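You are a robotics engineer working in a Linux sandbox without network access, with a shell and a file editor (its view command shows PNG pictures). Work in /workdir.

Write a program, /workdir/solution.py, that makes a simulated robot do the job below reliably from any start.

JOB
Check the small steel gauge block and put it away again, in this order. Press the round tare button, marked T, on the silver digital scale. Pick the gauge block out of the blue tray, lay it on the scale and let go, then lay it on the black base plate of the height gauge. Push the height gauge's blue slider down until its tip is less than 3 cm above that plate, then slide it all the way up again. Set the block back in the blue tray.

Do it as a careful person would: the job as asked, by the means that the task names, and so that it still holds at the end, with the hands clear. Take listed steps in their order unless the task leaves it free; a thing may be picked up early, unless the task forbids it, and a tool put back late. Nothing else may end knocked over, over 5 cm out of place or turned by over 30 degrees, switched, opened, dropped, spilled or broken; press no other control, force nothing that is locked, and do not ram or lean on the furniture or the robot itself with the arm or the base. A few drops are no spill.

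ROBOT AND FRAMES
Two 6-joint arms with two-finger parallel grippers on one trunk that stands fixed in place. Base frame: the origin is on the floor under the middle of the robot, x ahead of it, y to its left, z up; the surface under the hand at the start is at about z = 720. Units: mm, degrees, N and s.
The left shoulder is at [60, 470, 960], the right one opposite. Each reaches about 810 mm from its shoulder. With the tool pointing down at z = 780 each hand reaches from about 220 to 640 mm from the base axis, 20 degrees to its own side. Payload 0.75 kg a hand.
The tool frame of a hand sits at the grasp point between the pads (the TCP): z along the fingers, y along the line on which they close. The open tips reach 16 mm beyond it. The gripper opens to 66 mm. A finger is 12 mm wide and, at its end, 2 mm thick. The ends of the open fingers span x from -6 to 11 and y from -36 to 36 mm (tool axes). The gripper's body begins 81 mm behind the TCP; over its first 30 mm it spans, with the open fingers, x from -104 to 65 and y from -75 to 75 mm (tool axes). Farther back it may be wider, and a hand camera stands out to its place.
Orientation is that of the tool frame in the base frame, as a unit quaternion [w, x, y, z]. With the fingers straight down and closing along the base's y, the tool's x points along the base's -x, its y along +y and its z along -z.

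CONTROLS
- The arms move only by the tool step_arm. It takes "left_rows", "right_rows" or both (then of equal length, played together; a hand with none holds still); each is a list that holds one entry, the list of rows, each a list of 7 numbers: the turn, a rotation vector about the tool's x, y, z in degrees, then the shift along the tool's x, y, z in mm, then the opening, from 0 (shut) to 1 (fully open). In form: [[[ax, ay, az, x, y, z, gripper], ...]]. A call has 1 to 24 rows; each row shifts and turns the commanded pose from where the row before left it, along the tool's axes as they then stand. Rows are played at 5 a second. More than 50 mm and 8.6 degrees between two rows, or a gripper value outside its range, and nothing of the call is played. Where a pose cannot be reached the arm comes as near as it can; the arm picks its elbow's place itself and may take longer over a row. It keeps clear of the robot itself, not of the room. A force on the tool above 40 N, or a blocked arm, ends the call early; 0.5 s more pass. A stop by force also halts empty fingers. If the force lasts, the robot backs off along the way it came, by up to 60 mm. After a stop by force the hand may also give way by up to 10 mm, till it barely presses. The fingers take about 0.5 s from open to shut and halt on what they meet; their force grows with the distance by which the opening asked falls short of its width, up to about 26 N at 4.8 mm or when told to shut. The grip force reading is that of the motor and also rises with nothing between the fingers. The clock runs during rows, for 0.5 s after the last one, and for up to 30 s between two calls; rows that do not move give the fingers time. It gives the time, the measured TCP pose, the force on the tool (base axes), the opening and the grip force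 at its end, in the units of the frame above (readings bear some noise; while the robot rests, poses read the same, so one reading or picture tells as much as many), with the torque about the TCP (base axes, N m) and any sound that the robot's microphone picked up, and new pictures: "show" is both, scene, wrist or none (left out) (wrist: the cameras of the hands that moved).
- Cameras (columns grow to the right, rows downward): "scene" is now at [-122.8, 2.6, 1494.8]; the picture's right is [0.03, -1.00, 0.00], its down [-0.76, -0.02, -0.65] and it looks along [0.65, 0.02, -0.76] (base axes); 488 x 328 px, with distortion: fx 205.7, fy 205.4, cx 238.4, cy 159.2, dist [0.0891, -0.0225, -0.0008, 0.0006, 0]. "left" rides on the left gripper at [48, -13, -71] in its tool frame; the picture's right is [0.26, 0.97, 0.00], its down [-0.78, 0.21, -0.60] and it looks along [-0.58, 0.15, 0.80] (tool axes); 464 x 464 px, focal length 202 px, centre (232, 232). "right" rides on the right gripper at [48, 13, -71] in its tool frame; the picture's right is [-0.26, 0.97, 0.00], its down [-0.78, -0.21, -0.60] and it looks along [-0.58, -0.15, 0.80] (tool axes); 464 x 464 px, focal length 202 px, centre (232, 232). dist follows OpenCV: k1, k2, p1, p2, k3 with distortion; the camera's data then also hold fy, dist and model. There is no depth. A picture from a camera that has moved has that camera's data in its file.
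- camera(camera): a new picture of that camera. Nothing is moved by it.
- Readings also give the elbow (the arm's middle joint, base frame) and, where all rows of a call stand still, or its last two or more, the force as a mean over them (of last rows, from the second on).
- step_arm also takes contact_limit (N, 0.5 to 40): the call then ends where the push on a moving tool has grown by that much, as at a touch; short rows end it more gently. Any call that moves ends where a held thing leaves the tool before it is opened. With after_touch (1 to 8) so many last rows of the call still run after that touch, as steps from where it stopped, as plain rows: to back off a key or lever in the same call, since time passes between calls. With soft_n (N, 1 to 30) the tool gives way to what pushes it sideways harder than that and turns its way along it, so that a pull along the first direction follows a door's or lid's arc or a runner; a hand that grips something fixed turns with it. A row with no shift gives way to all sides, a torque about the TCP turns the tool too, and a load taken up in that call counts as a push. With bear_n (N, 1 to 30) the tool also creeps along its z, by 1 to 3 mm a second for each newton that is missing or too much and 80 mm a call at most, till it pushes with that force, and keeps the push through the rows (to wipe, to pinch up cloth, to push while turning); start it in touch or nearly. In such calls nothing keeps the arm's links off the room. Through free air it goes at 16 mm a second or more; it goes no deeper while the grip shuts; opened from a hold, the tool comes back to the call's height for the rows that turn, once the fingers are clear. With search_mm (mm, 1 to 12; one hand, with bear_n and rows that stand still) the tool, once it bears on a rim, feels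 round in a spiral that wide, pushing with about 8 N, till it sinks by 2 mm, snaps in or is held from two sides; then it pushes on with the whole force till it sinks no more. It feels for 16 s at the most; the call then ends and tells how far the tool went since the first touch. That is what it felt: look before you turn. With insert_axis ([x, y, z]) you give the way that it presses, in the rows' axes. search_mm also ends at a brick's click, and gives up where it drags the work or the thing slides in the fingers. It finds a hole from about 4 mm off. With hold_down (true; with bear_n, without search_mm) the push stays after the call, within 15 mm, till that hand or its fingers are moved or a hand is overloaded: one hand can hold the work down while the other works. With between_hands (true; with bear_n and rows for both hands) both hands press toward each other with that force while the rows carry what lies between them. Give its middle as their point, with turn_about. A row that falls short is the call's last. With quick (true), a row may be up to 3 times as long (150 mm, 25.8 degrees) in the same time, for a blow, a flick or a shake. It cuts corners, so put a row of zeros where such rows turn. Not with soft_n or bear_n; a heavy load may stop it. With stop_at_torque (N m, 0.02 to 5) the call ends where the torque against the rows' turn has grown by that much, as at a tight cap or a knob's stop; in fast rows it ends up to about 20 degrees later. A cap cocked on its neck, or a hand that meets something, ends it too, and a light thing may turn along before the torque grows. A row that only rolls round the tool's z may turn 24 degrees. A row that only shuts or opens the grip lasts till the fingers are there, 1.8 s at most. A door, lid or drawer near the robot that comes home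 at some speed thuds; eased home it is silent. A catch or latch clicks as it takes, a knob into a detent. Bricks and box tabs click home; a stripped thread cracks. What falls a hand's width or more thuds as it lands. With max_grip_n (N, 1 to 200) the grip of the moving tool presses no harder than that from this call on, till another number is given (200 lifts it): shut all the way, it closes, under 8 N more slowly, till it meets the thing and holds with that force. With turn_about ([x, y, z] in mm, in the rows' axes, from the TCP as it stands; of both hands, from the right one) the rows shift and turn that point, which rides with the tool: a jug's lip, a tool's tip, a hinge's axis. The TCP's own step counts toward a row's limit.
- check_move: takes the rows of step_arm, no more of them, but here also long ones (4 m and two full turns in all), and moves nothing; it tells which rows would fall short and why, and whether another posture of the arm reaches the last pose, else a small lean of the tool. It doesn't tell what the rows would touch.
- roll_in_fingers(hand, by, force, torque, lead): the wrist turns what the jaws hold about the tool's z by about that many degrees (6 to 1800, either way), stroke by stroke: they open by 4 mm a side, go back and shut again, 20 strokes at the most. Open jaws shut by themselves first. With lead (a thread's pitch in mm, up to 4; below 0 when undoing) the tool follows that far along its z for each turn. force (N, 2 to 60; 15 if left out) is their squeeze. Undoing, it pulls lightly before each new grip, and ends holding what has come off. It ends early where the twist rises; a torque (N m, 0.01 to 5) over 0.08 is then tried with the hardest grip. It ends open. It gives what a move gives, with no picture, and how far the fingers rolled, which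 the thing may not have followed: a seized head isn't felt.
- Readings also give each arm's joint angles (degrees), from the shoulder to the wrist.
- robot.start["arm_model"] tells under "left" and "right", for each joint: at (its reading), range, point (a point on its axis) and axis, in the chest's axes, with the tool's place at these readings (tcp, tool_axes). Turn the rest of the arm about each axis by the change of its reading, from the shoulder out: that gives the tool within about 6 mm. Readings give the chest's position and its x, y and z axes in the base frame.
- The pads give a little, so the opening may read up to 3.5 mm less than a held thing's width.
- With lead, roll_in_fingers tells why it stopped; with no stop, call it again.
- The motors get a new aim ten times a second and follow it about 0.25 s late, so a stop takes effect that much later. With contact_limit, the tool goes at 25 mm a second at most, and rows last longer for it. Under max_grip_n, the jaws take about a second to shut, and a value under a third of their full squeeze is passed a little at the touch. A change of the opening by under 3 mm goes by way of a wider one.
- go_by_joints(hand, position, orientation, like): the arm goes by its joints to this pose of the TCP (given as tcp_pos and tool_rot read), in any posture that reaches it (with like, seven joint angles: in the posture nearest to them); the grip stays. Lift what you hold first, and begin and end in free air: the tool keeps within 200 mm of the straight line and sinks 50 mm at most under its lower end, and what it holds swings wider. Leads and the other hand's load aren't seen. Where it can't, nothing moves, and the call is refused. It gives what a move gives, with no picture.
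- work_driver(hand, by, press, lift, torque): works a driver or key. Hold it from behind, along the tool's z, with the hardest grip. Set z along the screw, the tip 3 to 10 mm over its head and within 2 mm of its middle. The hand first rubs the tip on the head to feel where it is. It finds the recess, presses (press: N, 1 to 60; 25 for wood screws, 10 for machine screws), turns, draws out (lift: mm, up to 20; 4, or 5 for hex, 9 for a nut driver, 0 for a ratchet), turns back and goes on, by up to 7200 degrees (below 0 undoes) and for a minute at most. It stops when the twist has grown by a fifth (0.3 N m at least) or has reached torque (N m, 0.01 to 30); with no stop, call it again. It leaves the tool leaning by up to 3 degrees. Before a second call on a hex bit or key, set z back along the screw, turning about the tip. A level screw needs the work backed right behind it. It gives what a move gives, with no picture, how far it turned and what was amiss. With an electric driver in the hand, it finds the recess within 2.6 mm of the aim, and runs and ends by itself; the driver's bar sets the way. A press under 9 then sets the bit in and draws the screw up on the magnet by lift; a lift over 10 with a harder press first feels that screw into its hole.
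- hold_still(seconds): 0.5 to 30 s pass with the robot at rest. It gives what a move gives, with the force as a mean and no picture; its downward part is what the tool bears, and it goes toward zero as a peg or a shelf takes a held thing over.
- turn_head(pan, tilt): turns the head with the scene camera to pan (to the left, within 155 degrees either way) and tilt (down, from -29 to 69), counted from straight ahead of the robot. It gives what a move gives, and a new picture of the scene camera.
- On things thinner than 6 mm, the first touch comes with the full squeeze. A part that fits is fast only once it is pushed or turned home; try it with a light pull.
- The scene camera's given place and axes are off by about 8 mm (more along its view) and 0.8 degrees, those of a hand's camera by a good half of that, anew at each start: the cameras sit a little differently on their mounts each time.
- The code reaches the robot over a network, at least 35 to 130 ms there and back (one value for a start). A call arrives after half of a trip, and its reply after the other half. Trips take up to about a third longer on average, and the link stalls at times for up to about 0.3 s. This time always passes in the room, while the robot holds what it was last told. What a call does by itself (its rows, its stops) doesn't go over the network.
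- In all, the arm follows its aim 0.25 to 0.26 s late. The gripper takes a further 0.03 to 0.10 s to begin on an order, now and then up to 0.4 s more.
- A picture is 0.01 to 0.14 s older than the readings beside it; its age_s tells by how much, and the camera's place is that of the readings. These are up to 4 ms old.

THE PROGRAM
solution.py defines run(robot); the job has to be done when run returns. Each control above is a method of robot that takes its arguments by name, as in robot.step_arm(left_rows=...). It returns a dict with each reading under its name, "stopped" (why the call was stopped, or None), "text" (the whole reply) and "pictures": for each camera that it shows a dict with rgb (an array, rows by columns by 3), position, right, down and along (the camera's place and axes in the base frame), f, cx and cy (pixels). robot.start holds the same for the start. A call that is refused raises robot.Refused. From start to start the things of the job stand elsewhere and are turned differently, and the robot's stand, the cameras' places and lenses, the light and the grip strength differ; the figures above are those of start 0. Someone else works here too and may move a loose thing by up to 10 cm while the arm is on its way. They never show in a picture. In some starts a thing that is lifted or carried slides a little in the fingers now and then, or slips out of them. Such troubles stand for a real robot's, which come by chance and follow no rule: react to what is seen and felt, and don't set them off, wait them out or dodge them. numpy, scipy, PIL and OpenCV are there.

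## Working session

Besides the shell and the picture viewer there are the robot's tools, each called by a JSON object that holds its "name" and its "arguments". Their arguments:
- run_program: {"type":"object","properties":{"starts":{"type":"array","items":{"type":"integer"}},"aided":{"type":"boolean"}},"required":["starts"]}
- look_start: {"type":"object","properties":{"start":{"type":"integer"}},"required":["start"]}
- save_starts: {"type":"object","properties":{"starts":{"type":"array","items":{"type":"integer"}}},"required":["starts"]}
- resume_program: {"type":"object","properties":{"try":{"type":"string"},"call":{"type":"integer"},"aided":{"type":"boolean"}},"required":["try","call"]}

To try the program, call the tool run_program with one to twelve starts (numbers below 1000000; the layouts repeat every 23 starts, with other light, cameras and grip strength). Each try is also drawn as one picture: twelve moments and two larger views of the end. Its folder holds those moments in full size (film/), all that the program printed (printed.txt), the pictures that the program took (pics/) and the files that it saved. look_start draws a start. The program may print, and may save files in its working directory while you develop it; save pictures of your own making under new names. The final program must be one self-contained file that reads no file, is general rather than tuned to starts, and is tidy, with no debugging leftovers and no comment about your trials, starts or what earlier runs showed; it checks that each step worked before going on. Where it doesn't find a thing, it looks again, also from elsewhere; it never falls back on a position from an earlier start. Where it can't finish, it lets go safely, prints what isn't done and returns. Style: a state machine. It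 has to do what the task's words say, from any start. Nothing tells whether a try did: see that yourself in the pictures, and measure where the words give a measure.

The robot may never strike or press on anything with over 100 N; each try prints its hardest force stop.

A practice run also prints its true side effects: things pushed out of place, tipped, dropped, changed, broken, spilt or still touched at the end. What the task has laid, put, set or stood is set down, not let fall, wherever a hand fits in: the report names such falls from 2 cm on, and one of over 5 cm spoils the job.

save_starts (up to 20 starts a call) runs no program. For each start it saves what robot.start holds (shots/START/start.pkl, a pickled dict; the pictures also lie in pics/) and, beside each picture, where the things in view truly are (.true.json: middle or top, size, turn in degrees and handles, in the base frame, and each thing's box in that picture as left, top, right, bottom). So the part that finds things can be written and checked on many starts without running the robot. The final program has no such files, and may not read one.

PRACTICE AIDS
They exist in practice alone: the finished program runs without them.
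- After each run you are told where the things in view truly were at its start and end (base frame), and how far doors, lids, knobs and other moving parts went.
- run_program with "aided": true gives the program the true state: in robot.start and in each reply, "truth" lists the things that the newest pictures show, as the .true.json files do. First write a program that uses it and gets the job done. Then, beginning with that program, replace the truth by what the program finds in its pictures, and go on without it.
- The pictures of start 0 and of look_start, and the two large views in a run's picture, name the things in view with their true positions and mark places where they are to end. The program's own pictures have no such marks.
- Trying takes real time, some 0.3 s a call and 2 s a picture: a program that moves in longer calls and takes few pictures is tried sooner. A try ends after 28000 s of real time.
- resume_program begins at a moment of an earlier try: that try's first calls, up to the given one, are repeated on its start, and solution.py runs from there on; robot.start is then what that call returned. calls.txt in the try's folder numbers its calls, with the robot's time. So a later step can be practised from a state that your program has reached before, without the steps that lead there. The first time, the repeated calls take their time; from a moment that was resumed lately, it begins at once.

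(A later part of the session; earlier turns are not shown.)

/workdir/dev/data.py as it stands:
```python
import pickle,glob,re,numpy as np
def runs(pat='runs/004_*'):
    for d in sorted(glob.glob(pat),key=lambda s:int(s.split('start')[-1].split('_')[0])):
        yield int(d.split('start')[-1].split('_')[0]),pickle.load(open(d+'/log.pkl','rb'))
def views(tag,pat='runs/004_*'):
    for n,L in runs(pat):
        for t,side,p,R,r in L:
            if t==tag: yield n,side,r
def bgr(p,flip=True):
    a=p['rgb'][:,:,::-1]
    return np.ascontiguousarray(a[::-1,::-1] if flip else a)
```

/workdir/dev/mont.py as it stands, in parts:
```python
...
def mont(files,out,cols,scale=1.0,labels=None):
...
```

```bash
cd /workdir; ls; ls src dev runs; cat src/a_head.py src/b_models.py
```

```text
dev
pics
runs
shots
solution.py
src
start0
v
dev:
ba1.py
ba2.py
base0.py
crop.py
data.py
e1.py
e2.py
fing1.py
geo.py
mont.py
mounts.pkl
pm.py
summ.py
t1.py

runs:
003_start0
004_start1
004_start10
004_start14
004_start2
004_start20
004_start3
004_start31
004_start36
004_start39
004_start5
004_start6
004_start7

src:
a_head.py
b_models.py
d_vision.py
"""Tare the scale, weigh and gauge the steel block, and put it back in its tray.

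Things are found by fitting wire models of them to the edges in the pictures.  The same fit
tells how the hand really lies to the bench, so the arms' soft joints are made up for at each
look.  Poses are chosen by reach and clearance, and a state machine runs and checks the steps.
"""
import itertools
import math

import cv2
import numpy as np
from scipy.spatial.transform import Rotation

BENCH = 720.0
EX, EY, EZ = np.eye(3)


# ---------------------------------------------------------------- geometry

def turn(vector):
    """Rotation matrix of a rotation vector in degrees."""
    return cv2.Rodrigues(np.radians(np.asarray(vector, float)))[0]


def turn_vector(rot):
    return Rotation.from_matrix(rot).as_rotvec(degrees=True)


def yawed(angle):
    return turn(angle * EZ)


def wrap(angle, period=360.0):
    return (angle + period / 2) % period - period / 2


def nearest_rotation(matrix):
    u, _, v = np.linalg.svd(matrix)
    return u @ v


def norm(vector):
    return float(np.linalg.norm(vector))


def span(reach, step):
    return np.arange(-int(reach / step), int(reach / step) + 1) * float(step)


def grid(*axes):
    return np.array(list(itertools.product(*axes)), float)


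# ---------------------------------------------------------------- models of the things

# What sets the inside of an outline off from its outside: weights of (light, blue, green).
ANY, BLUE, DARK, GREEN, PALE = range(5)
CONTRAST = [None, (0, 1, 0), (-0.6, 0, 0), (0, 0, 3), (0.1, -0.7, 0)]
EDGE = np.dtype([("at", "3f4"), ("along", "3f4"), ("out", "3f4"), ("face1", "3f4"), ("face2", "3f4"),
                 ("kind", "i4"), ("flat", "?"), ("slides", "?")])


def edge_points(at, along, out, face1, face2, kind, flat=False):
    edges = np.zeros(len(at), EDGE)
    for name, value in zip(EDGE.names, (at, along, out, face1, face2, kind, flat)):
        edges[name] = value
    return edges


def rounded(centre, u, v, half_u, half_v, radius, step):
    """Points and outward directions round a rectangle with rounded corners."""
    points, outs = [], []
    for a, b, half_a, half_b in ((u, v, half_u, half_v), (v, -u, half_v, half_u),
                                 (-u, -v, half_u, half_v), (-v, u, half_v, half_u)):
        count = round(2 * (half_b - radius) / step)
        for i in range(count):
            points.append(a * half_a + b * (half_b - radius) * ((2 * i + 1) / count - 1))
            outs.append(a)
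        count = round(math.pi / 2 * radius / step)
        for i in range(count):
            angle = (i + 0.5) / count * math.pi / 2
            outs.append(a * math.cos(angle) + b * math.sin(angle))
            points.append(a * (half_a - radius) + b * (half_b - radius) + radius * outs[-1])
    return np.add(centre, points), np.array(outs)


def mark(centre, u, v, half_u, half_v, radius, kind, step):
    """The outline of something printed on a face."""
    at, out = rounded(centre, u, v, half_u, half_v, radius, step)
    face = np.cross(u, v)
    return edge_points(at, np.cross(face, out), out, face, face, kind, True)


def rim(centre, half_x, half_y, radius, kind, step, up=1):
    """The level edge round the top (up 1) or the foot (up -1) of a body."""
    at, out = rounded(centre, EX, EY, half_x, half_y, radius, step)
    return edge_points(at, np.cross(EZ, out), out + up * EZ, out, up * EZ, kind)


def cuboid(centre, half, kind, step):
    parts = [rim(np.add(centre, up * half[2] * EZ), half[0], half[1], 0, kind, step, up) for up in (1, -1)]
    count = round(2 * half[2] / step)
    for sx, sy in itertools.product((1, -1), repeat=2):
        at = [np.add(centre, np.multiply(half, (sx, sy, (2 * i + 1) / count - 1))) for i in range(count)]
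        if at:
            parts.append(edge_points(at, EZ, sx * EX + sy * EY, sx * EX, sy * EY, kind))
    return np.concatenate(parts)


def sliding(edges):
    edges["slides"] = True
    return edges


class Model:
    """Edges and solid boxes (centre, half size, slides) of a thing, about the middle of its foot."""

    def __init__(self, edges, boxes, symmetry=360):
        self.edges = np.concatenate(edges)
        self.boxes = boxes
        self.symmetry = symmetry


class Thing:
    """A model standing level at a place; travel is how far its sliding part is down."""

    def __init__(self, model, x, y, yaw, z=BENCH, travel=0.0):
        self.model = model
        self.place = np.array([x, y, z], float)
        self.yaw = yaw
        self.travel = travel
        self.score = 0.0
        self.seen = 0.0

    def moved(self, dx=0.0, dy=0.0, dyaw=0.0, dtravel=0.0):
        return Thing(self.model, self.place[0] + dx, self.place[1] + dy, self.yaw + dyaw,
                     self.place[2], self.travel + dtravel)

    def to_world(self, local):
        return np.asarray(local) @ yawed(self.yaw).T + self.place

    def to_local(self, points):
        return (points - self.place) @ yawed(self.yaw)

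    def edge_places(self):
        edges = self.model.edges
        return edges["at"] - np.outer(edges["slides"], self.travel * EZ)

    def boxes(self):
        for centre, half, slides in self.model.boxes:
            yield np.subtract(centre, slides * self.travel * EZ), np.array(half, float)

    def distance(self, points):
        """Distance of each point from the solid parts, below 0 inside."""
        local = self.to_local(points)
        nearest = np.full(local.shape[:-1], np.inf)
        for centre, half in self.boxes():
            gap = np.abs(local - centre) - half
            outside = np.linalg.norm(np.maximum(gap, 0), axis=-1)
            nearest = np.minimum(nearest, outside + np.minimum(gap.max(-1), 0))
        return nearest

    def hides(self, points, eye):
        """Which points have a solid part between them and the eye."""
        start = self.to_local(points)
        way = self.to_local(eye) - start
        way[np.abs(way) < 1e-6] = 1e-6
        hidden = np.zeros(len(points), bool)
        for centre, half in self.boxes():
            half = np.maximum(half - 1.5, 0.3)
            low, high = (centre - half - start) / way, (centre + half - start) / way
            enter, leave = np.minimum(low, high).max(1), np.maximum(low, high).min(1)
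            hidden |= (enter < leave) & (enter < 1) & (enter * np.linalg.norm(way, axis=1) > 4)
        return hidden
```

```bash
cd /workdir; cat src/d_vision.py; cat dev/pm.py
```

```text
# ---------------------------------------------------------------- vision

BINS = 16
DIRECTIONS = [(math.cos(2 * math.pi * i / BINS), math.sin(2 * math.pi * i / BINS)) for i in range(BINS)]


def stroke(cos, sin, half):
    """A line kernel."""
    way = np.rint([half * cos, half * sin]).astype(int)
    return cv2.line(np.zeros((2 * half + 1,) * 2, np.uint8), tuple(half - way), tuple(half + way), 1)


def strength(across, along, kind):
    """How much of an edge of that kind the steps in (light, blue, green) make, from 0 to 1."""
    if kind == ANY:
        across, along = (np.sqrt(a[0] ** 2 + 1.7 * a[1] ** 2 + 4 * a[2] ** 2) for a in (across, along))
    else:
        across, along = (sum(w * c for w, c in zip(CONTRAST[kind], a) if w) for a in (across, along))
    step = np.maximum(across - 0.8 * np.abs(along) - 0.008, 0)
    return step / (step + 0.035)


class View:
    """A picture with its camera; level holds the turns about x and y and the rise that set it right."""

    def __init__(self, picture, rot, eye, pivot, blind=None):
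        rgb = np.asarray(picture["rgb"])
        self.f = float(picture["f"])
        self.centre = np.array([picture["cx"] - 0.5, picture["cy"] - 0.5])
        if "dist" in picture:
            lens = np.array([[self.f, 0, self.centre[0]], [0, picture.get("fy", self.f), self.centre[1]], [0, 0, 1]])
            ideal = lens.copy()
            ideal[1, 1] = self.f
            rgb = cv2.undistort(rgb, lens, np.asarray(picture["dist"], float), None, ideal)
        self.rgb = rgb
        self.height, self.width = rgb.shape[:2]
        red, green, blue = cv2.split(np.log(cv2.GaussianBlur(rgb.astype(np.float32), (0, 0), 0.7) + 12))
        chroma = [cv2.GaussianBlur(c, (0, 0), 0.7) for c in (blue - red, green - (red + blue) / 2)]
        self.channels = [(red + green + blue) / 3] + chroma
        self.gx = np.array([cv2.Sobel(c, cv2.CV_32F, 1, 0, scale=1 / 8) for c in self.channels])
        self.gy = np.array([cv2.Sobel(c, cv2.CV_32F, 0, 1, scale=1 / 8) for c in self.channels])
        self.clear = np.zeros((self.height, self.width), bool)
        self.clear[3:-3, 3:-3] = True
        if blind is not None:
            self.clear &= ~blind
        self.rot, self.eye, self.pivot = rot, eye, pivot
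        self.level = np.zeros(3)
        self.strengths, self.maps = None, {}

    def camera(self, level=None):
        level = self.level if level is None else level
        tip = turn([level[0], level[1], 0])
        return tip @ self.rot, self.pivot + tip @ (self.eye - self.pivot) + level[2] * EZ

    def pixels(self, points, level=None):
        rot, eye = self.camera(level)
        local = (points - eye) @ rot
        return self.f * local[..., :2] / np.maximum(local[..., 2:], 1) + self.centre

    def shows(self, pixels):
        col, row = np.rint(np.clip(pixels, 0, [self.width - 1, self.height - 1])).astype(int).T
        return self.clear[row, col].T

    def sight(self, thing, shifts, level=None, keep=slice(None)):
        """For each shift of the thing and each edge point: pixel, outward normal, kind, facing."""
        rot, eye = self.camera(level)
        edges = thing.model.edges[keep]
        into = (yawed(thing.yaw).T @ rot).astype(np.float32)
        at = (thing.edge_places()[keep] @ into + (thing.place - eye) @ rot).astype(np.float32)
        shifts = (shifts @ rot).astype(np.float32)

        def dot(vectors):
            return shifts @ vectors.T + (at * vectors).sum(1)

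        along = edges["along"] @ into
        x, y, z = (shifts[:, None, i] + at[:, i] for i in range(3))
        side = np.sign(dot(np.cross(edges["out"] @ into, along)))
        normal_x = side * (along[:, 1] * z - along[:, 2] * y)
        normal_y = side * (along[:, 2] * x - along[:, 0] * z)
        front1, front2 = dot(edges["face1"] @ into) < 0, dot(edges["face2"] @ into) < 0
        kind = np.where(edges["flat"] | (front1 != front2), edges["kind"], ANY)
        zoom = self.f / np.maximum(z, 1)
        centre = self.centre.astype(np.float32)
        return x * zoom + centre[0], y * zoom + centre[1], normal_x, normal_y, kind, (front1 | front2) & (z > 15)

    def strength_maps(self, slack):
        """Edge strength by kind and direction, as found within slack pixels; -1 where blind."""
        if self.strengths is None:
            self.strengths = np.empty((len(CONTRAST), BINS, self.height, self.width), np.float32)
            for i, (cos, sin) in enumerate(DIRECTIONS):
                across, along = -(cos * self.gx + sin * self.gy), cos * self.gy - sin * self.gx
                smear = stroke(-sin, cos, 2)
                for kind in range(len(CONTRAST)):
                    found = strength(across, along, kind) * self.clear
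                    self.strengths[kind, i] = cv2.filter2D(found, -1, smear / smear.sum())
        if slack not in self.maps:
            self.maps[slack] = np.array([[np.where(self.clear, cv2.dilate(found, stroke(*way, slack)), -1)
                                          for found, way in zip(kind, DIRECTIONS)] for kind in self.strengths])
        return self.maps[slack]

    def rate(self, thing, shifts, level, slack):
        """Mean edge strength of the thing at each shift, lowered where little of it is in sight."""
        keep = slice(None, None, 1 + len(thing.model.edges) // 130)
        col, row, normal_x, normal_y, kind, facing = self.sight(thing, shifts, level, keep)
        direction = np.rint(np.arctan2(normal_y, normal_x) * (BINS / 2 / math.pi)).astype(np.int32) % BINS
        col = np.clip(col + 0.5, 0, self.width - 1).astype(np.int32)
        row = np.clip(row + 0.5, 0, self.height - 1).astype(np.int32)
        found = self.strength_maps(slack).ravel()[((kind * BINS + direction) * self.height + row) * self.width + col]
        facing &= found >= 0
        return (found * facing).sum(1) / (facing.sum(1) + 0.08 * facing.shape[1])

    def search(self, guess, shifts, turns, levels, slack, count):
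        """The likeliest few (thing, level) among these shifts and turns of a guess and these levels."""
        tries = list(itertools.product(turns, levels))
        rates = np.array([self.rate(guess.moved(dyaw=angle), shifts, level, slack) for angle, level in tries])
        apart = 0.1 * np.ptp(guess.model.edges["at"][:, :2], axis=0).max()
        found = []
        while len(found) < count and rates.max() > 0:
            i, j = np.unravel_index(rates.argmax(), rates.shape)
            angle, level = tries[i]
            found.append((guess.moved(shifts[j, 0], shifts[j, 1], angle), level))
            alike = [abs(wrap(a - angle, guess.model.symmetry)) < 15 and norm(lv - level) < 0.1 for a, lv in tries]
            rates[np.ix_(alike, np.linalg.norm(shifts - shifts[j], axis=1) < apart)] = 0
        return found

    def edges_near(self, pixels, normals, kinds, reach):
        """For each point the strongest edge within reach along its normal, and its strength."""
        steps = span(reach + 1, 0.5)
        tangents = normals[:, ::-1] * [-1, 1]
        line = pixels[:, None] + steps[None, :, None] * normals[:, None]
        lines = [(line + aside * tangents[:, None]).astype(np.float32) for aside in (-1.5, 0, 1.5)]
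        gx, gy = (np.array([sum(cv2.remap(c, at, None, cv2.INTER_LINEAR) for at in lines) / 3 for c in slope])
                  for slope in (self.gx, self.gy))
        across, along = -(normals[:, :1] * gx + normals[:, 1:] * gy), normals[:, :1] * gy - normals[:, 1:] * gx
        found = self.shows(line).astype(float)
        for kind in set(kinds):
            found[kinds == kind] *= strength(across[:, kinds == kind], along[:, kinds == kind], kind)
        left, mid, right = found[:, :-2], found[:, 1:-1], found[:, 2:]
        peak = mid * (mid >= left) * (mid >= right)
        best = (np.arange(len(pixels)), (peak * np.exp(-0.5 * (steps[1:-1] / reach) ** 2)).argmax(1))
        finer = 0.25 * (right - left)[best] / np.maximum((2 * mid - left - right)[best], 1e-6)
        return pixels + (steps[1:-1][best[1]] + np.clip(finer, -0.25, 0.25))[:, None] * normals, peak[best]

    def matches(self, thing, level, others, reach):
        """The thing's edge points in sight: index, normal, matching pixel, strength."""
        col, row, normal_x, normal_y, kind, facing = (a[0] for a in self.sight(thing, np.zeros((1, 3)), level))
        pixels, normals = np.stack([col, row], 1), np.stack([normal_x, normal_y], 1)
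        index = np.flatnonzero(facing & self.shows(pixels))
        for other in [thing] + others:
            index = index[~other.hides(thing.to_world(thing.edge_places()[index]), self.camera(level)[1])]
        normals = normals[index] / np.maximum(np.linalg.norm(normals[index], axis=1, keepdims=True), 1e-9)
        if not len(index):
            return index, normals, normals, np.zeros(0)
        return (index, normals) + self.edges_near(pixels[index], normals, kind[index], reach)

    def fit(self, guesses, spreads, level, level_spread, reaches, others=()):
        """Fit things (x, y, yaw, travel) and the level together; returns both, with scores."""
        spread = np.concatenate([level_spread, *spreads]) + 1e-3
        change = np.r_[level - self.level, np.zeros(4 * len(guesses))]

        def moved(change):
            return [g.moved(*change[3 + 4 * i:7 + 4 * i]) for i, g in enumerate(guesses)], self.level + change[:3]

        def match_all(reach):
            things, level = moved(change)
            return [self.matches(t, level, [o for o in things if o is not t] + list(others), reach) for t in things]

        for reach in reaches:
            found = match_all(reach)

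            def misses(change):
                things, level = moved(change)
                return np.concatenate([((self.pixels(t.to_world(t.edge_places()[index]), level) - to) * normals).sum(1)
                                       for t, (index, normals, to, _) in zip(things, found)])

            miss = misses(change)
            slopes = np.array([(misses(change + 0.01 * e) - miss) / 0.01 for e in np.eye(len(change))]).T
            step = robust_step(miss, slopes, np.concatenate([f[3] for f in found]), reach, change, spread)
            change = change + step
        things, level = moved(change)
        for thing, (index, _, _, found) in zip(things, match_all(1.0)):
            thing.seen = len(index) / len(thing.model.edges)
            thing.score = found.sum() / (len(index) + 0.04 * len(thing.model.edges))
        return things, level


def robust_step(miss, slopes, trust, reach, change, spread):
    """A least-squares step that discounts stray edges and is held back by the prior spreads."""
    step = np.zeros(len(change))
    for width in (0.8, 0.5, 0.35, 0.35):
        weight = 0.5 * trust / (1 + ((miss + slopes @ step) / (width * reach + 0.2)) ** 2) ** 2 / max(1, reach / 3)
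        normal = slopes.T @ (slopes * weight[:, None]) + np.diag(spread ** -2.0)
        step = -np.linalg.solve(normal, slopes.T @ (weight * miss) + change / spread ** 2)
    return step

# parametric models for measuring
import sys; sys.path.insert(0,'/workdir/dev')
for f in ['a_head','b_models','d_vision']: exec(open(f'/workdir/src/{f}.py').read())
from data import *
import fing1
P0=dict(
tray=dict(tx=72.5,ty=57.5,tr=8,bx=70,by=55,br=8,bz=1),
scale=dict(hx=110,hy=85,r=22,z=17.5,lx=-87,ly=0,lhx=14,lhy=32,kx=-86,ky=-55,kr=9,kz=21),
gauge=dict(sx=58,sz=189,shx=18,shy=33,shz=28,lz=195,lhy=26,lhz=10,fx=64,fhx=16,fhy=30,fz=54,cx=62,chx=7,chy=11,px=62,phx=12,phy=16,pz=273,phz=3,tx=60,ty=-47,tz=188,thx=13,thy=15,thz=5,ex=90,ey=85))
def build(name,p,ref=None):
    g=type('P',(),p)
    if name=='tray':
        return Model([rim((0,0,35),g.tx,g.ty,g.tr,BLUE,7),rim((0,0,g.bz),g.bx,g.by,g.br,BLUE,9,-1)],
          [((s*71,0,17.5),(1.5,57.5,17.5),0) for s in(1,-1)]+[((0,s*56,17.5),(72.5,1.5,17.5),0) for s in(1,-1)]+[((0,0,2),(72,57,2),0)],180)
    if name=='scale':
        return Model([rim((0,0,g.z),g.hx,g.hy,g.r,ANY,11),mark((g.lx,g.ly,18),EX,EY,g.lhx,g.lhy,0,GREEN,6.2),mark((g.kx,g.ky,g.kz),EX,EY,g.kr,g.kr,g.kr,DARK,3.5)],[((0,0,9),(110,85,9),0)])
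    if name=='gauge':
        return Model([cuboid((0,0,20),(g.ex,g.ey,20),ANY,13.1),rim((g.fx,0,g.fz),g.fhx,g.fhy,0,DARK,8),rim((g.fx,0,40),g.fhx,g.fhy,0,DARK,8,-1),
           cuboid((g.cx,0,162),(g.chx,g.chy,108),ANY,13)[-68:],cuboid((g.px,0,g.pz),(g.phx,g.phy,g.phz),DARK,8),
           sliding(cuboid((g.sx,0,g.sz),(g.shx,g.shy,g.shz),BLUE,7)),sliding(mark((g.sx-g.shx,0,g.lz),EZ,EY,g.lhz,g.lhy,0,PALE,5)),sliding(cuboid((g.tx,g.ty,g.tz),(g.thx,g.thy,g.thz),ANY,6))],
           [((0,0,20),(90,85,20),0),((g.fx,0,47),(g.fhx,g.fhy,7),0),((g.cx,0,160),(g.chx,g.chy,112),0),((g.sx,0,g.sz),(g.shx,g.shy,g.shz),1),((g.tx,g.ty,g.tz),(g.thx,g.thy,g.thz),1),((20,0,168),(20,5,5),1)])
BLOCK=Model([cuboid((0,0,4.5),(17.5,10,4.5),ANY,2.5)],[((0,0,4.5),(17.5,10,4.5),0)],180)
MOUNTS=pickle.load(open('/workdir/dev/mounts.pkl','rb'))
def hull(w,s):
    h=w/2
    return [np.array([(x,s*(h+y),z) for x,y,z in pts]) for pts in ([(-1,-1,17),(11,-1,17),(11,3,17),(-26,4,-55),(-26,30,-55),(19,22,-28),(19,3,-28)],[(19,3,-24),(19,28,-24),(26,3,-42),(26,32,-42),(-26,4,-55),(-26,32,-55),(-26,4,-80),(-26,32,-80),(22,4,-78),(22,32,-78)])]
def wview(n,side,r):
    d=MOUNTS[n,side]; R,c=fing1.mount(side); R=turn(d[:3])@R; c=c+d[3:]
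    q=r[side+'_tool_rot']; T=Rotation.from_quat([*q[1:],q[0]]).as_matrix(); p=np.array(r[side+'_tcp_pos'])
    m=np.zeros((464,464),np.uint8)
    for s in(1,-1):
        for H in hull(r[side+'_grip_width'],s):
            l=(H-c)@R; u=202*l[:,:2]/np.maximum(l[:,2:],2)+231.5
            cv2.fillConvexPoly(m,cv2.convexHull(u.astype(np.int32)),1)
    return View(r['pictures'][side],T@R,p+T@c,p,cv2.dilate(m,np.ones((5,5)))>0)
def truths(r,M):
    b=[t for t in r['truth'] if t['name']=='gauge block'][0]; yaw=b['yaw']+90; c=np.array(b['centre']); R=yawed(yaw)
    o={'tray':(0,0,0),'scale':(120,-180,0),'gauge':(195,100,0)}
    T={k:Thing(M[k],*(c+R@v)[:2],yaw) for k,v in o.items()}; T['block']=Thing(BLOCK,*c[:2],yaw,724); return T
def draw(v,things,level=None,s=2,flip=True):
    im=cv2.resize(np.ascontiguousarray(v.rgb[:,:,::-1]),None,fx=s,fy=s,interpolation=cv2.INTER_CUBIC)
    m=cv2.resize((~v.clear).astype(np.uint8),None,fx=s,fy=s,interpolation=0)>0; im[m,2]=np.minimum(im[m,2],215)+40
    for t in things:
        i,n,to,f=v.matches(t,level,[o for o in things if o is not t],1.0)
        for u,ff in zip(v.pixels(t.to_world(t.edge_places()[i]),level),f): cv2.circle(im,tuple(np.rint((u+.5)*s-.5).astype(int)),1,(0,255,0) if ff>.3 else (0,0,255),-1)
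    return np.ascontiguousarray(im[::-1,::-1]) if flip else im
def locate(v,t):
    best=None
    for g,l in v.search(t,grid(span(42,6),span(42,6),[0]),span(4,4),grid(span(3,3),span(3,3),[4]),4,4):
        (f,),lv=v.fit([g],[(30,30,8,0)],l,(4,4,15),(9,6,4,3,2,1.5))
        if best is None or f.score>best[0].score: best=f,lv
    return best
```

```bash
cd /workdir; cat dev/base0.py dev/e2.py dev/fing1.py dev/data.py dev/mont.py; cat dev/ba2.py
```

```text
import math, pickle, time
import numpy as np
from scipy.spatial.transform import Rotation as Rot

def quat2R(q): return Rot.from_quat([q[1],q[2],q[3],q[0]]).as_matrix()
def R2quat(R):
    x,y,z,w=Rot.from_matrix(R).as_quat(); return [float(w),float(x),float(y),float(z)]
def Rz(a): return Rot.from_euler('z',a,degrees=True).as_matrix()
def Ry(a): return Rot.from_euler('y',a,degrees=True).as_matrix()
def Rx(a): return Rot.from_euler('x',a,degrees=True).as_matrix()
DOWN=np.diag([-1.,1.,-1.])
def toolR(yaw,tilt,roll=0): return Rz(yaw)@Ry(-tilt)@DOWN@Rz(roll)
LOG=[]
class H:
    def __init__(s,robot,side):
        s.r=robot; s.side=side; s.last=robot.start; s.p,s.R=s.pose(); s.g=1.0
    def pose(s): return np.array(s.last[s.side+'_tcp_pos']),quat2R(s.last[s.side+'_tool_rot'])
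    def rows(s,p,R,g=None,step=40,astep=7):
        if g is not None: s.g=g
        p=np.array(p,float)
        rv=Rot.from_matrix(s.R.T@R).as_rotvec()
        n=max(1,math.ceil(np.linalg.norm(p-s.p)/step),math.ceil(np.degrees(np.linalg.norm(rv))/astep))
        out=[]; Rc=s.R.copy(); d=(p-s.p)/n
        for i in range(n):
            out.append([*map(float,np.degrees(rv/n)),*map(float,Rc.T@d),s.g]); Rc=Rc@Rot.from_rotvec(rv/n).as_matrix()
        s.p=p; s.R=R
        return out
    def go(s,p,R,g=None,show='wrist',step=40,still=2,tag='',**kw):
        rows=s.rows(p,R,g,step)+[[0,0,0,0,0,0,s.g]]*still
        while rows:
            a=dict(kw); a[s.side+'_rows']=[rows[:24]]; rows=rows[24:]
            if not rows and show: a['show']=show
            s.last=s.r.step_arm(**a)
        pp,RR=s.pose()
        print(tag,s.side,'t',s.last['t'],'cmd',s.p.round(1),'err',(pp-s.p).round(1),'rot',np.degrees(Rot.from_matrix(RR@s.R.T).as_rotvec()).round(1),'F',s.last[s.side+'_contact_force'],'w',s.last[s.side+'_grip_width'],s.last['stopped'],s.last[s.side+'_joint angles'])
        LOG.append((tag,s.side,s.p.copy(),s.R.copy(),s.last))
        return s.last
def dump(): pickle.dump(LOG,open('log.pkl','wb'))
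def truth(robot):
    T={}
    for t in robot.start['truth']: T[t['name']+('_top' if 'top' in t else '')]=t
    b=T['gauge block']; yaw=b['yaw']+90; R=Rz(yaw); c=np.array(b['centre']); c[2]=720
    return yaw,c,c+R@[120,-180,0],c+R@[195,100,0],c+R@[34,-235,21],c+R@[256,50,188]
SH={'left':np.array([60,470,960.]),'right':np.array([60,-470,960.])}
def rad(side,p): d=p-SH[side]; return math.degrees(math.atan2(d[1],d[0])),math.hypot(d[0],d[1])
def reach(side,p,R):
    w=p-200*R[:,2]-SH[side]; n=np.linalg.norm(w)
    return p-w/n*max(0,n-580)
def run(robot):
    yaw,tray,scale,gauge,btn,tab=truth(robot)
    L=H(robot,'left'); R=H(robot,'right'); HH={'left':L,'right':R}
    for g in (0.66,0.33,0.0,1.0):
        r=robot.step_arm(left_rows=[[[0,0,0,0,0,0,g]]*4],right_rows=[[[0,0,0,0,0,0,g]]*4],show='wrist')
        LOG.append(('fing','both',g,None,r))
    park={'left':[330,470,1120],'right':[330,-470,1120]}
    for s,h in HH.items(): h.go(park[s],toolR(0,0),show=None)
    r=robot.turn_head(pan=0,tilt=52); LOG.append(('scene','scene',None,None,r))
    def go(s,p,Rr,tag,g=None): HH[s].go(reach(s,np.array(p,float),Rr),Rr,tag=tag,g=g,show='wrist' if tag else None)
    s=min(SH,key=lambda s:rad(s,btn)[1]); a=rad(s,btn)[0]; a=np.clip(a,yaw-45,yaw+45); u=Rz(a)@[1,0,0]
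    go(s,scale+[0,0,260]+0*u,toolR(a,10),'scale_far')
    go(s,btn+[0,0,90],toolR(a,15),'btn_mid')
    go(s,btn+[0,0,50],toolR(a,15),'btn_near',g=0)
    go(s,btn+[0,0,200],toolR(a,15),'',g=1)
    HH[s].go(park[s],toolR(0,0),show=None)
    s=min(SH,key=lambda s:max(rad(s,gauge)[1],rad(s,tray)[1]))
    a=rad(s,tray)[0]; a=yaw+90*round((a-yaw)/90)
    go(s,tray+[0,0,340],toolR(a,10),'')
    go(s,tray+[0,0,170]+Rz(a)@[30,0,0],toolR(a,15),'tray_far')
    go(s,tray+[0,0,70],toolR(a,28),'tray_near',g=0.75)
    go(s,tray+[0,0,130],toolR(a,28),'',g=0.3)
    a=rad(s,scale)[0]
    go(s,scale+[0,0,130]-Rz(a)@[20,0,0],toolR(a,28),'pan_far')
    go(s,scale+[0,0,70]-Rz(a)@[20,0,0],toolR(a,28),'pan_near')
    go(s,tray+[0,0,140],toolR(a,28),'')
    a=yaw+np.clip(rad(s,gauge)[0]-yaw,-20,50)
    go(s,gauge+Rz(yaw)@[-110,-20,140],toolR(a,28),'plate_far')
    go(s,gauge+Rz(yaw)@[-70,-20,90],toolR(a,28),'plate_near')
    go(s,gauge+Rz(yaw)@[-110,-20,200],toolR(a,28),'gauge_far',g=1)
    go(s,gauge+Rz(yaw)@[-110,-20,360],toolR(a,10),'gauge_high')
    dump()
import sys; sys.path.insert(0,'dev')
from geo import *
from data import *
from scipy.optimize import least_squares
def mount(side):
    s=1 if side=='left' else -1
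    R=np.array([[.256*s,.9667,0],[-.7757,.2054*s,-.5967],[-.577,.153*s,.802]]).T
    u,_,v=np.linalg.svd(R); return u@v,np.array([48,-12.7*s,-70.7])
def pr(side,X,d):
    R,c=mount(side); R=Rot.from_rotvec(np.radians(d[:3])).as_matrix()@R
    q=(X-c-d[3:])@R; return 202*q[:,:2]/q[:,2:]+231.5
def segs(p,w):
    out=[]
    for s in(-1,1):
        xa,xc,zt,xb,xd,td,y0,y1=p[:8] if s<0 else p[8:]
        h=w/2+y0
        P0=np.array([xb,s*(h+y1),-30]);P1=np.array([xa,s*h,zt]);P2=np.array([xc,s*h,zt]);P3=np.array([xd,s*(h+td),-15])
        mid=np.array([(xa+xc)/2,s*(h+1),-10])
        out+=[(P0,P1,mid,14),(P1,P2,mid,3),(P2,P3,mid,10)]
    return out
def samples(side,p,w,d):
    U=[];N=[]
    for a,b,m,n in segs(p,w):
        t=(np.arange(n)+.5)/n; X=a+t[:,None]*(b-a); u=pr(side,X,d); e=pr(side,np.array([a,b,m]),d)
        T=(e[1]-e[0])/np.linalg.norm(e[1]-e[0]); nn=np.array([-T[1],T[0]]); nn*=np.sign(nn@(e[0]-e[2]))
        U.append(u); N.append(np.tile(nn,(n,1)))
    return np.vstack(U),np.vstack(N)
def match(L,U,N,r):
    o=np.arange(-r,r+.1,.5); Q=(U[:,None]+o[None,:,None]*N[:,None]).astype(np.float32)
    f=lambda s: cv2.remap(L,(Q[...,0]+s*N[:,:1]).astype(np.float32),(Q[...,1]+s*N[:,1:]).astype(np.float32),cv2.INTER_LINEAR)
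    ins=f(-3); g=(f(1)-f(-1))*(ins<75); k=(g*np.exp(-.5*(o/r)**2)).argmax(1); i=np.arange(len(U))
    return Q[i,k],g[i,k]>15
if __name__=='__main__':
    D=[]
    for n,L in runs():
        for side in('left','right'):
            D.append((n,side,[(r[side+'_grip_width'],cv2.GaussianBlur(r['pictures'][side]['rgb'].astype(np.float32).mean(2),(0,0),.7)) for t,_,g,_,r in L if t=='fing' and g>0.1]))
    p=np.array([-2.5,8.5,16,-13,15.5,12,1,1.]*2); ds=np.zeros((len(D),6))
    sig=np.array([.5,.5,.5,4,4,4])
    for it,r in enumerate([25,15,10,6,4,3,2,2,2]):
        M=[[match(L,*samples(side,p,w,ds[i]),r) for w,L in V] for i,(n,side,V) in enumerate(D)]
        def one(i,p,d):
            n,side,V=D[i]; o=[]
            for (w,L),(Q,ok) in zip(V,M[i]):
                U,N=samples(side,p,w,d); o.append(((U-Q)*N).sum(1)*ok)
            return np.r_[np.concatenate(o),d/sig*1.5]
        for k in range(4):
            H=np.zeros((16+6*len(D),)*2); b=np.zeros(len(H)); E=[]
            for i in range(len(D)):
                x=np.r_[p,ds[i]]; r0=one(i,p,ds[i]); J=np.array([(one(i,(x+.01*e)[:16],(x+.01*e)[16:])-r0)/.01 for e in np.eye(22)]).T
                w=1/(1+(r0/(r/4+.3))**2); w[-6:]=1; ix=np.r_[:16,16+6*i:22+6*i]
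                H[np.ix_(ix,ix)]+=J.T@(J*w[:,None]); b[ix]+=J.T@(w*r0); E.append(np.median(abs(r0[r0!=0])))
            for j,v in((2,16),(10,16)): H[j,j]+=30; b[j]+=30*(p[j]-v)
            dx=-np.linalg.solve(H+1e-3*np.eye(len(H)),b); p+=dx[:16]; ds+=dx[16:].reshape(-1,6)
        print(r,p.round(2),np.round(np.mean(E),2),np.round(max(E),2))
    print(ds.mean(0).round(2),ds.std(0).round(2)); print(ds.round(1)[:10])
    pickle.dump({(n,s):d for (n,s,_),d in zip(D,ds)},open('dev/mounts.pkl','wb'))
import pickle,glob,re,numpy as np
def runs(pat='runs/004_*'):
    for d in sorted(glob.glob(pat),key=lambda s:int(s.split('start')[-1].split('_')[0])):
        yield int(d.split('start')[-1].split('_')[0]),pickle.load(open(d+'/log.pkl','rb'))
def views(tag,pat='runs/004_*'):
    for n,L in runs(pat):
        for t,side,p,R,r in L:
            if t==tag: yield n,side,r
def bgr(p,flip=True):
    a=p['rgb'][:,:,::-1]
    return np.ascontiguousarray(a[::-1,::-1] if flip else a)
import sys,cv2,numpy as np
def mont(files,out,cols,scale=1.0,labels=None):
    ims=[cv2.imread(f) if isinstance(f,str) else f for f in files]
    ims=[cv2.resize(i,None,fx=scale,fy=scale,interpolation=cv2.INTER_CUBIC) if scale!=1 else i for i in ims]
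    h=max(i.shape[0] for i in ims); w=max(i.shape[1] for i in ims)
    rows=(len(ims)+cols-1)//cols
    M=np.zeros((rows*h,cols*w,3),np.uint8)
    for k,i in enumerate(ims):
        r,c=divmod(k,cols); M[r*h:r*h+i.shape[0],c*w:c*w+i.shape[1]]=i
        l=labels[k] if labels else (files[k][-28:] if isinstance(files[k],str) else str(k))
        cv2.putText(M,str(l),(c*w+3,r*h+14),0,0.45,(0,255,255),1)
    cv2.imwrite(out,M)
if __name__=='__main__':
    mont(sys.argv[4:],sys.argv[1],int(sys.argv[2]),float(sys.argv[3]))
from pm import *
import time
name=sys.argv[1]
tags={'tray':['tray_far','tray_near','gauge_high'],'scale':['scale_far','btn_mid','btn_near','pan_far'],'gauge':['gauge_far','gauge_high','tray_far','plate_far','scale_far']}[name]
fix={'tray':['tx'],'scale':['hx','z'],'gauge':['ex']}[name]
p=dict(P0[name]); M={k:build(k,q) for k,q in P0.items()}; S=[]
for tag in tags:
    for n,s,r in views(tag):
        t0=time.time(); v=wview(n,s,r); T=truths(r,M); b=locate(v,T[name]); v.strengths=None; v.maps={}
        if b and b[0].score>.42 and b[0].seen>.25: S.append([v,*b,n,tag,T[name]])
print(len(S),'views',round(time.time()-t0,1),'s each')
keys=[k for k in p if k not in fix]
for reach in (4,3,2,2,1.5,1.5,1.5):
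    m0=build(name,p); dX=[]
    for k in keys:
        m1=build(name,{**p,k:p[k]+.01})
        dX.append((m1.edges['at']-m0.edges['at'])/.01 if len(m1.edges)==len(m0.edges) else 0*m0.edges['at'])
    H=np.eye(len(keys))*.1; g=np.zeros(len(keys))
    for e in S:
        v,t,lv=e[:3]; t.model=m0; (t,),lv=v.fit([t],[(30,30,8,0)],lv,(4,4,15),(reach,reach)); e[1:3]=t,lv
        i,N,to,f=v.matches(t,lv,[],reach); X=t.edge_places()[i]
        ms=lambda t,lv,X:((v.pixels(t.to_world(X),lv)-to)*N).sum(1)
        r0=ms(t,lv,X)
        Jp=np.array([(ms(t,lv,X+.1*d[i])-r0)/.1 for d in dX]).T
        Jc=np.array([(ms(t.moved(*(.01*a[:3])),lv+.01*a[3:],X)-r0)/.01 for a in np.eye(6)]).T
        w=f/(1+(r0/(.4*reach))**2)**2
        A=Jc.T@(Jc*w[:,None])+1e-3*np.eye(6); B=Jp.T@(Jc*w[:,None]); K=B@np.linalg.inv(A)
        H+=Jp.T@(Jp*w[:,None])-K@B.T; g+=Jp.T@(w*r0)-K@(Jc.T@(w*r0))
    d=-np.linalg.solve(H,g)
    for k,x in zip(keys,d): p[k]+=x
print({k:round(float(x),1) for k,x in p.items()},np.mean([e[1].score for e in S]))
for n in (1,2,14): print(n,[(e[4],e[2].round(1).tolist(),(e[1].place-e[5].place)[:2].round().tolist(),round(float(e[1].yaw-e[5].yaw),1),round(float(e[1].score),2)) for e in S if e[3]==n])
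```

View /workdir/start0/pics/000_scene.png

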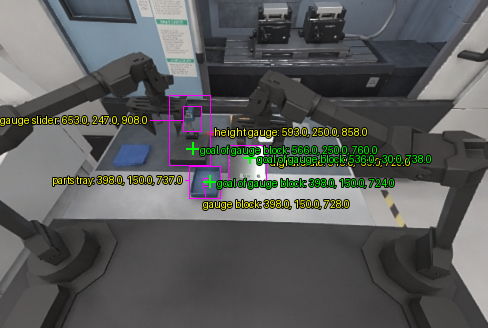

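```bash
cd /workdir; cat > dev/t2.py <<'E'
from pm import *
from mont import mont
ims=[];lab=[]
for n,s,r in views('scene'):
    ims.append(bgr(r['pictures']['scene'],False)); lab.append(f"{n} f{r['pictures']['scene']['f']:.0f}")
mont(ims,'v/scenes.png',3,1.25,lab)
E
cd dev; python -c "
import os; os.chdir('/workdir'); import sys; sys.path.insert(0,'dev'); exec(open('dev/t2.py').read())"
```

```text
(no output)
```

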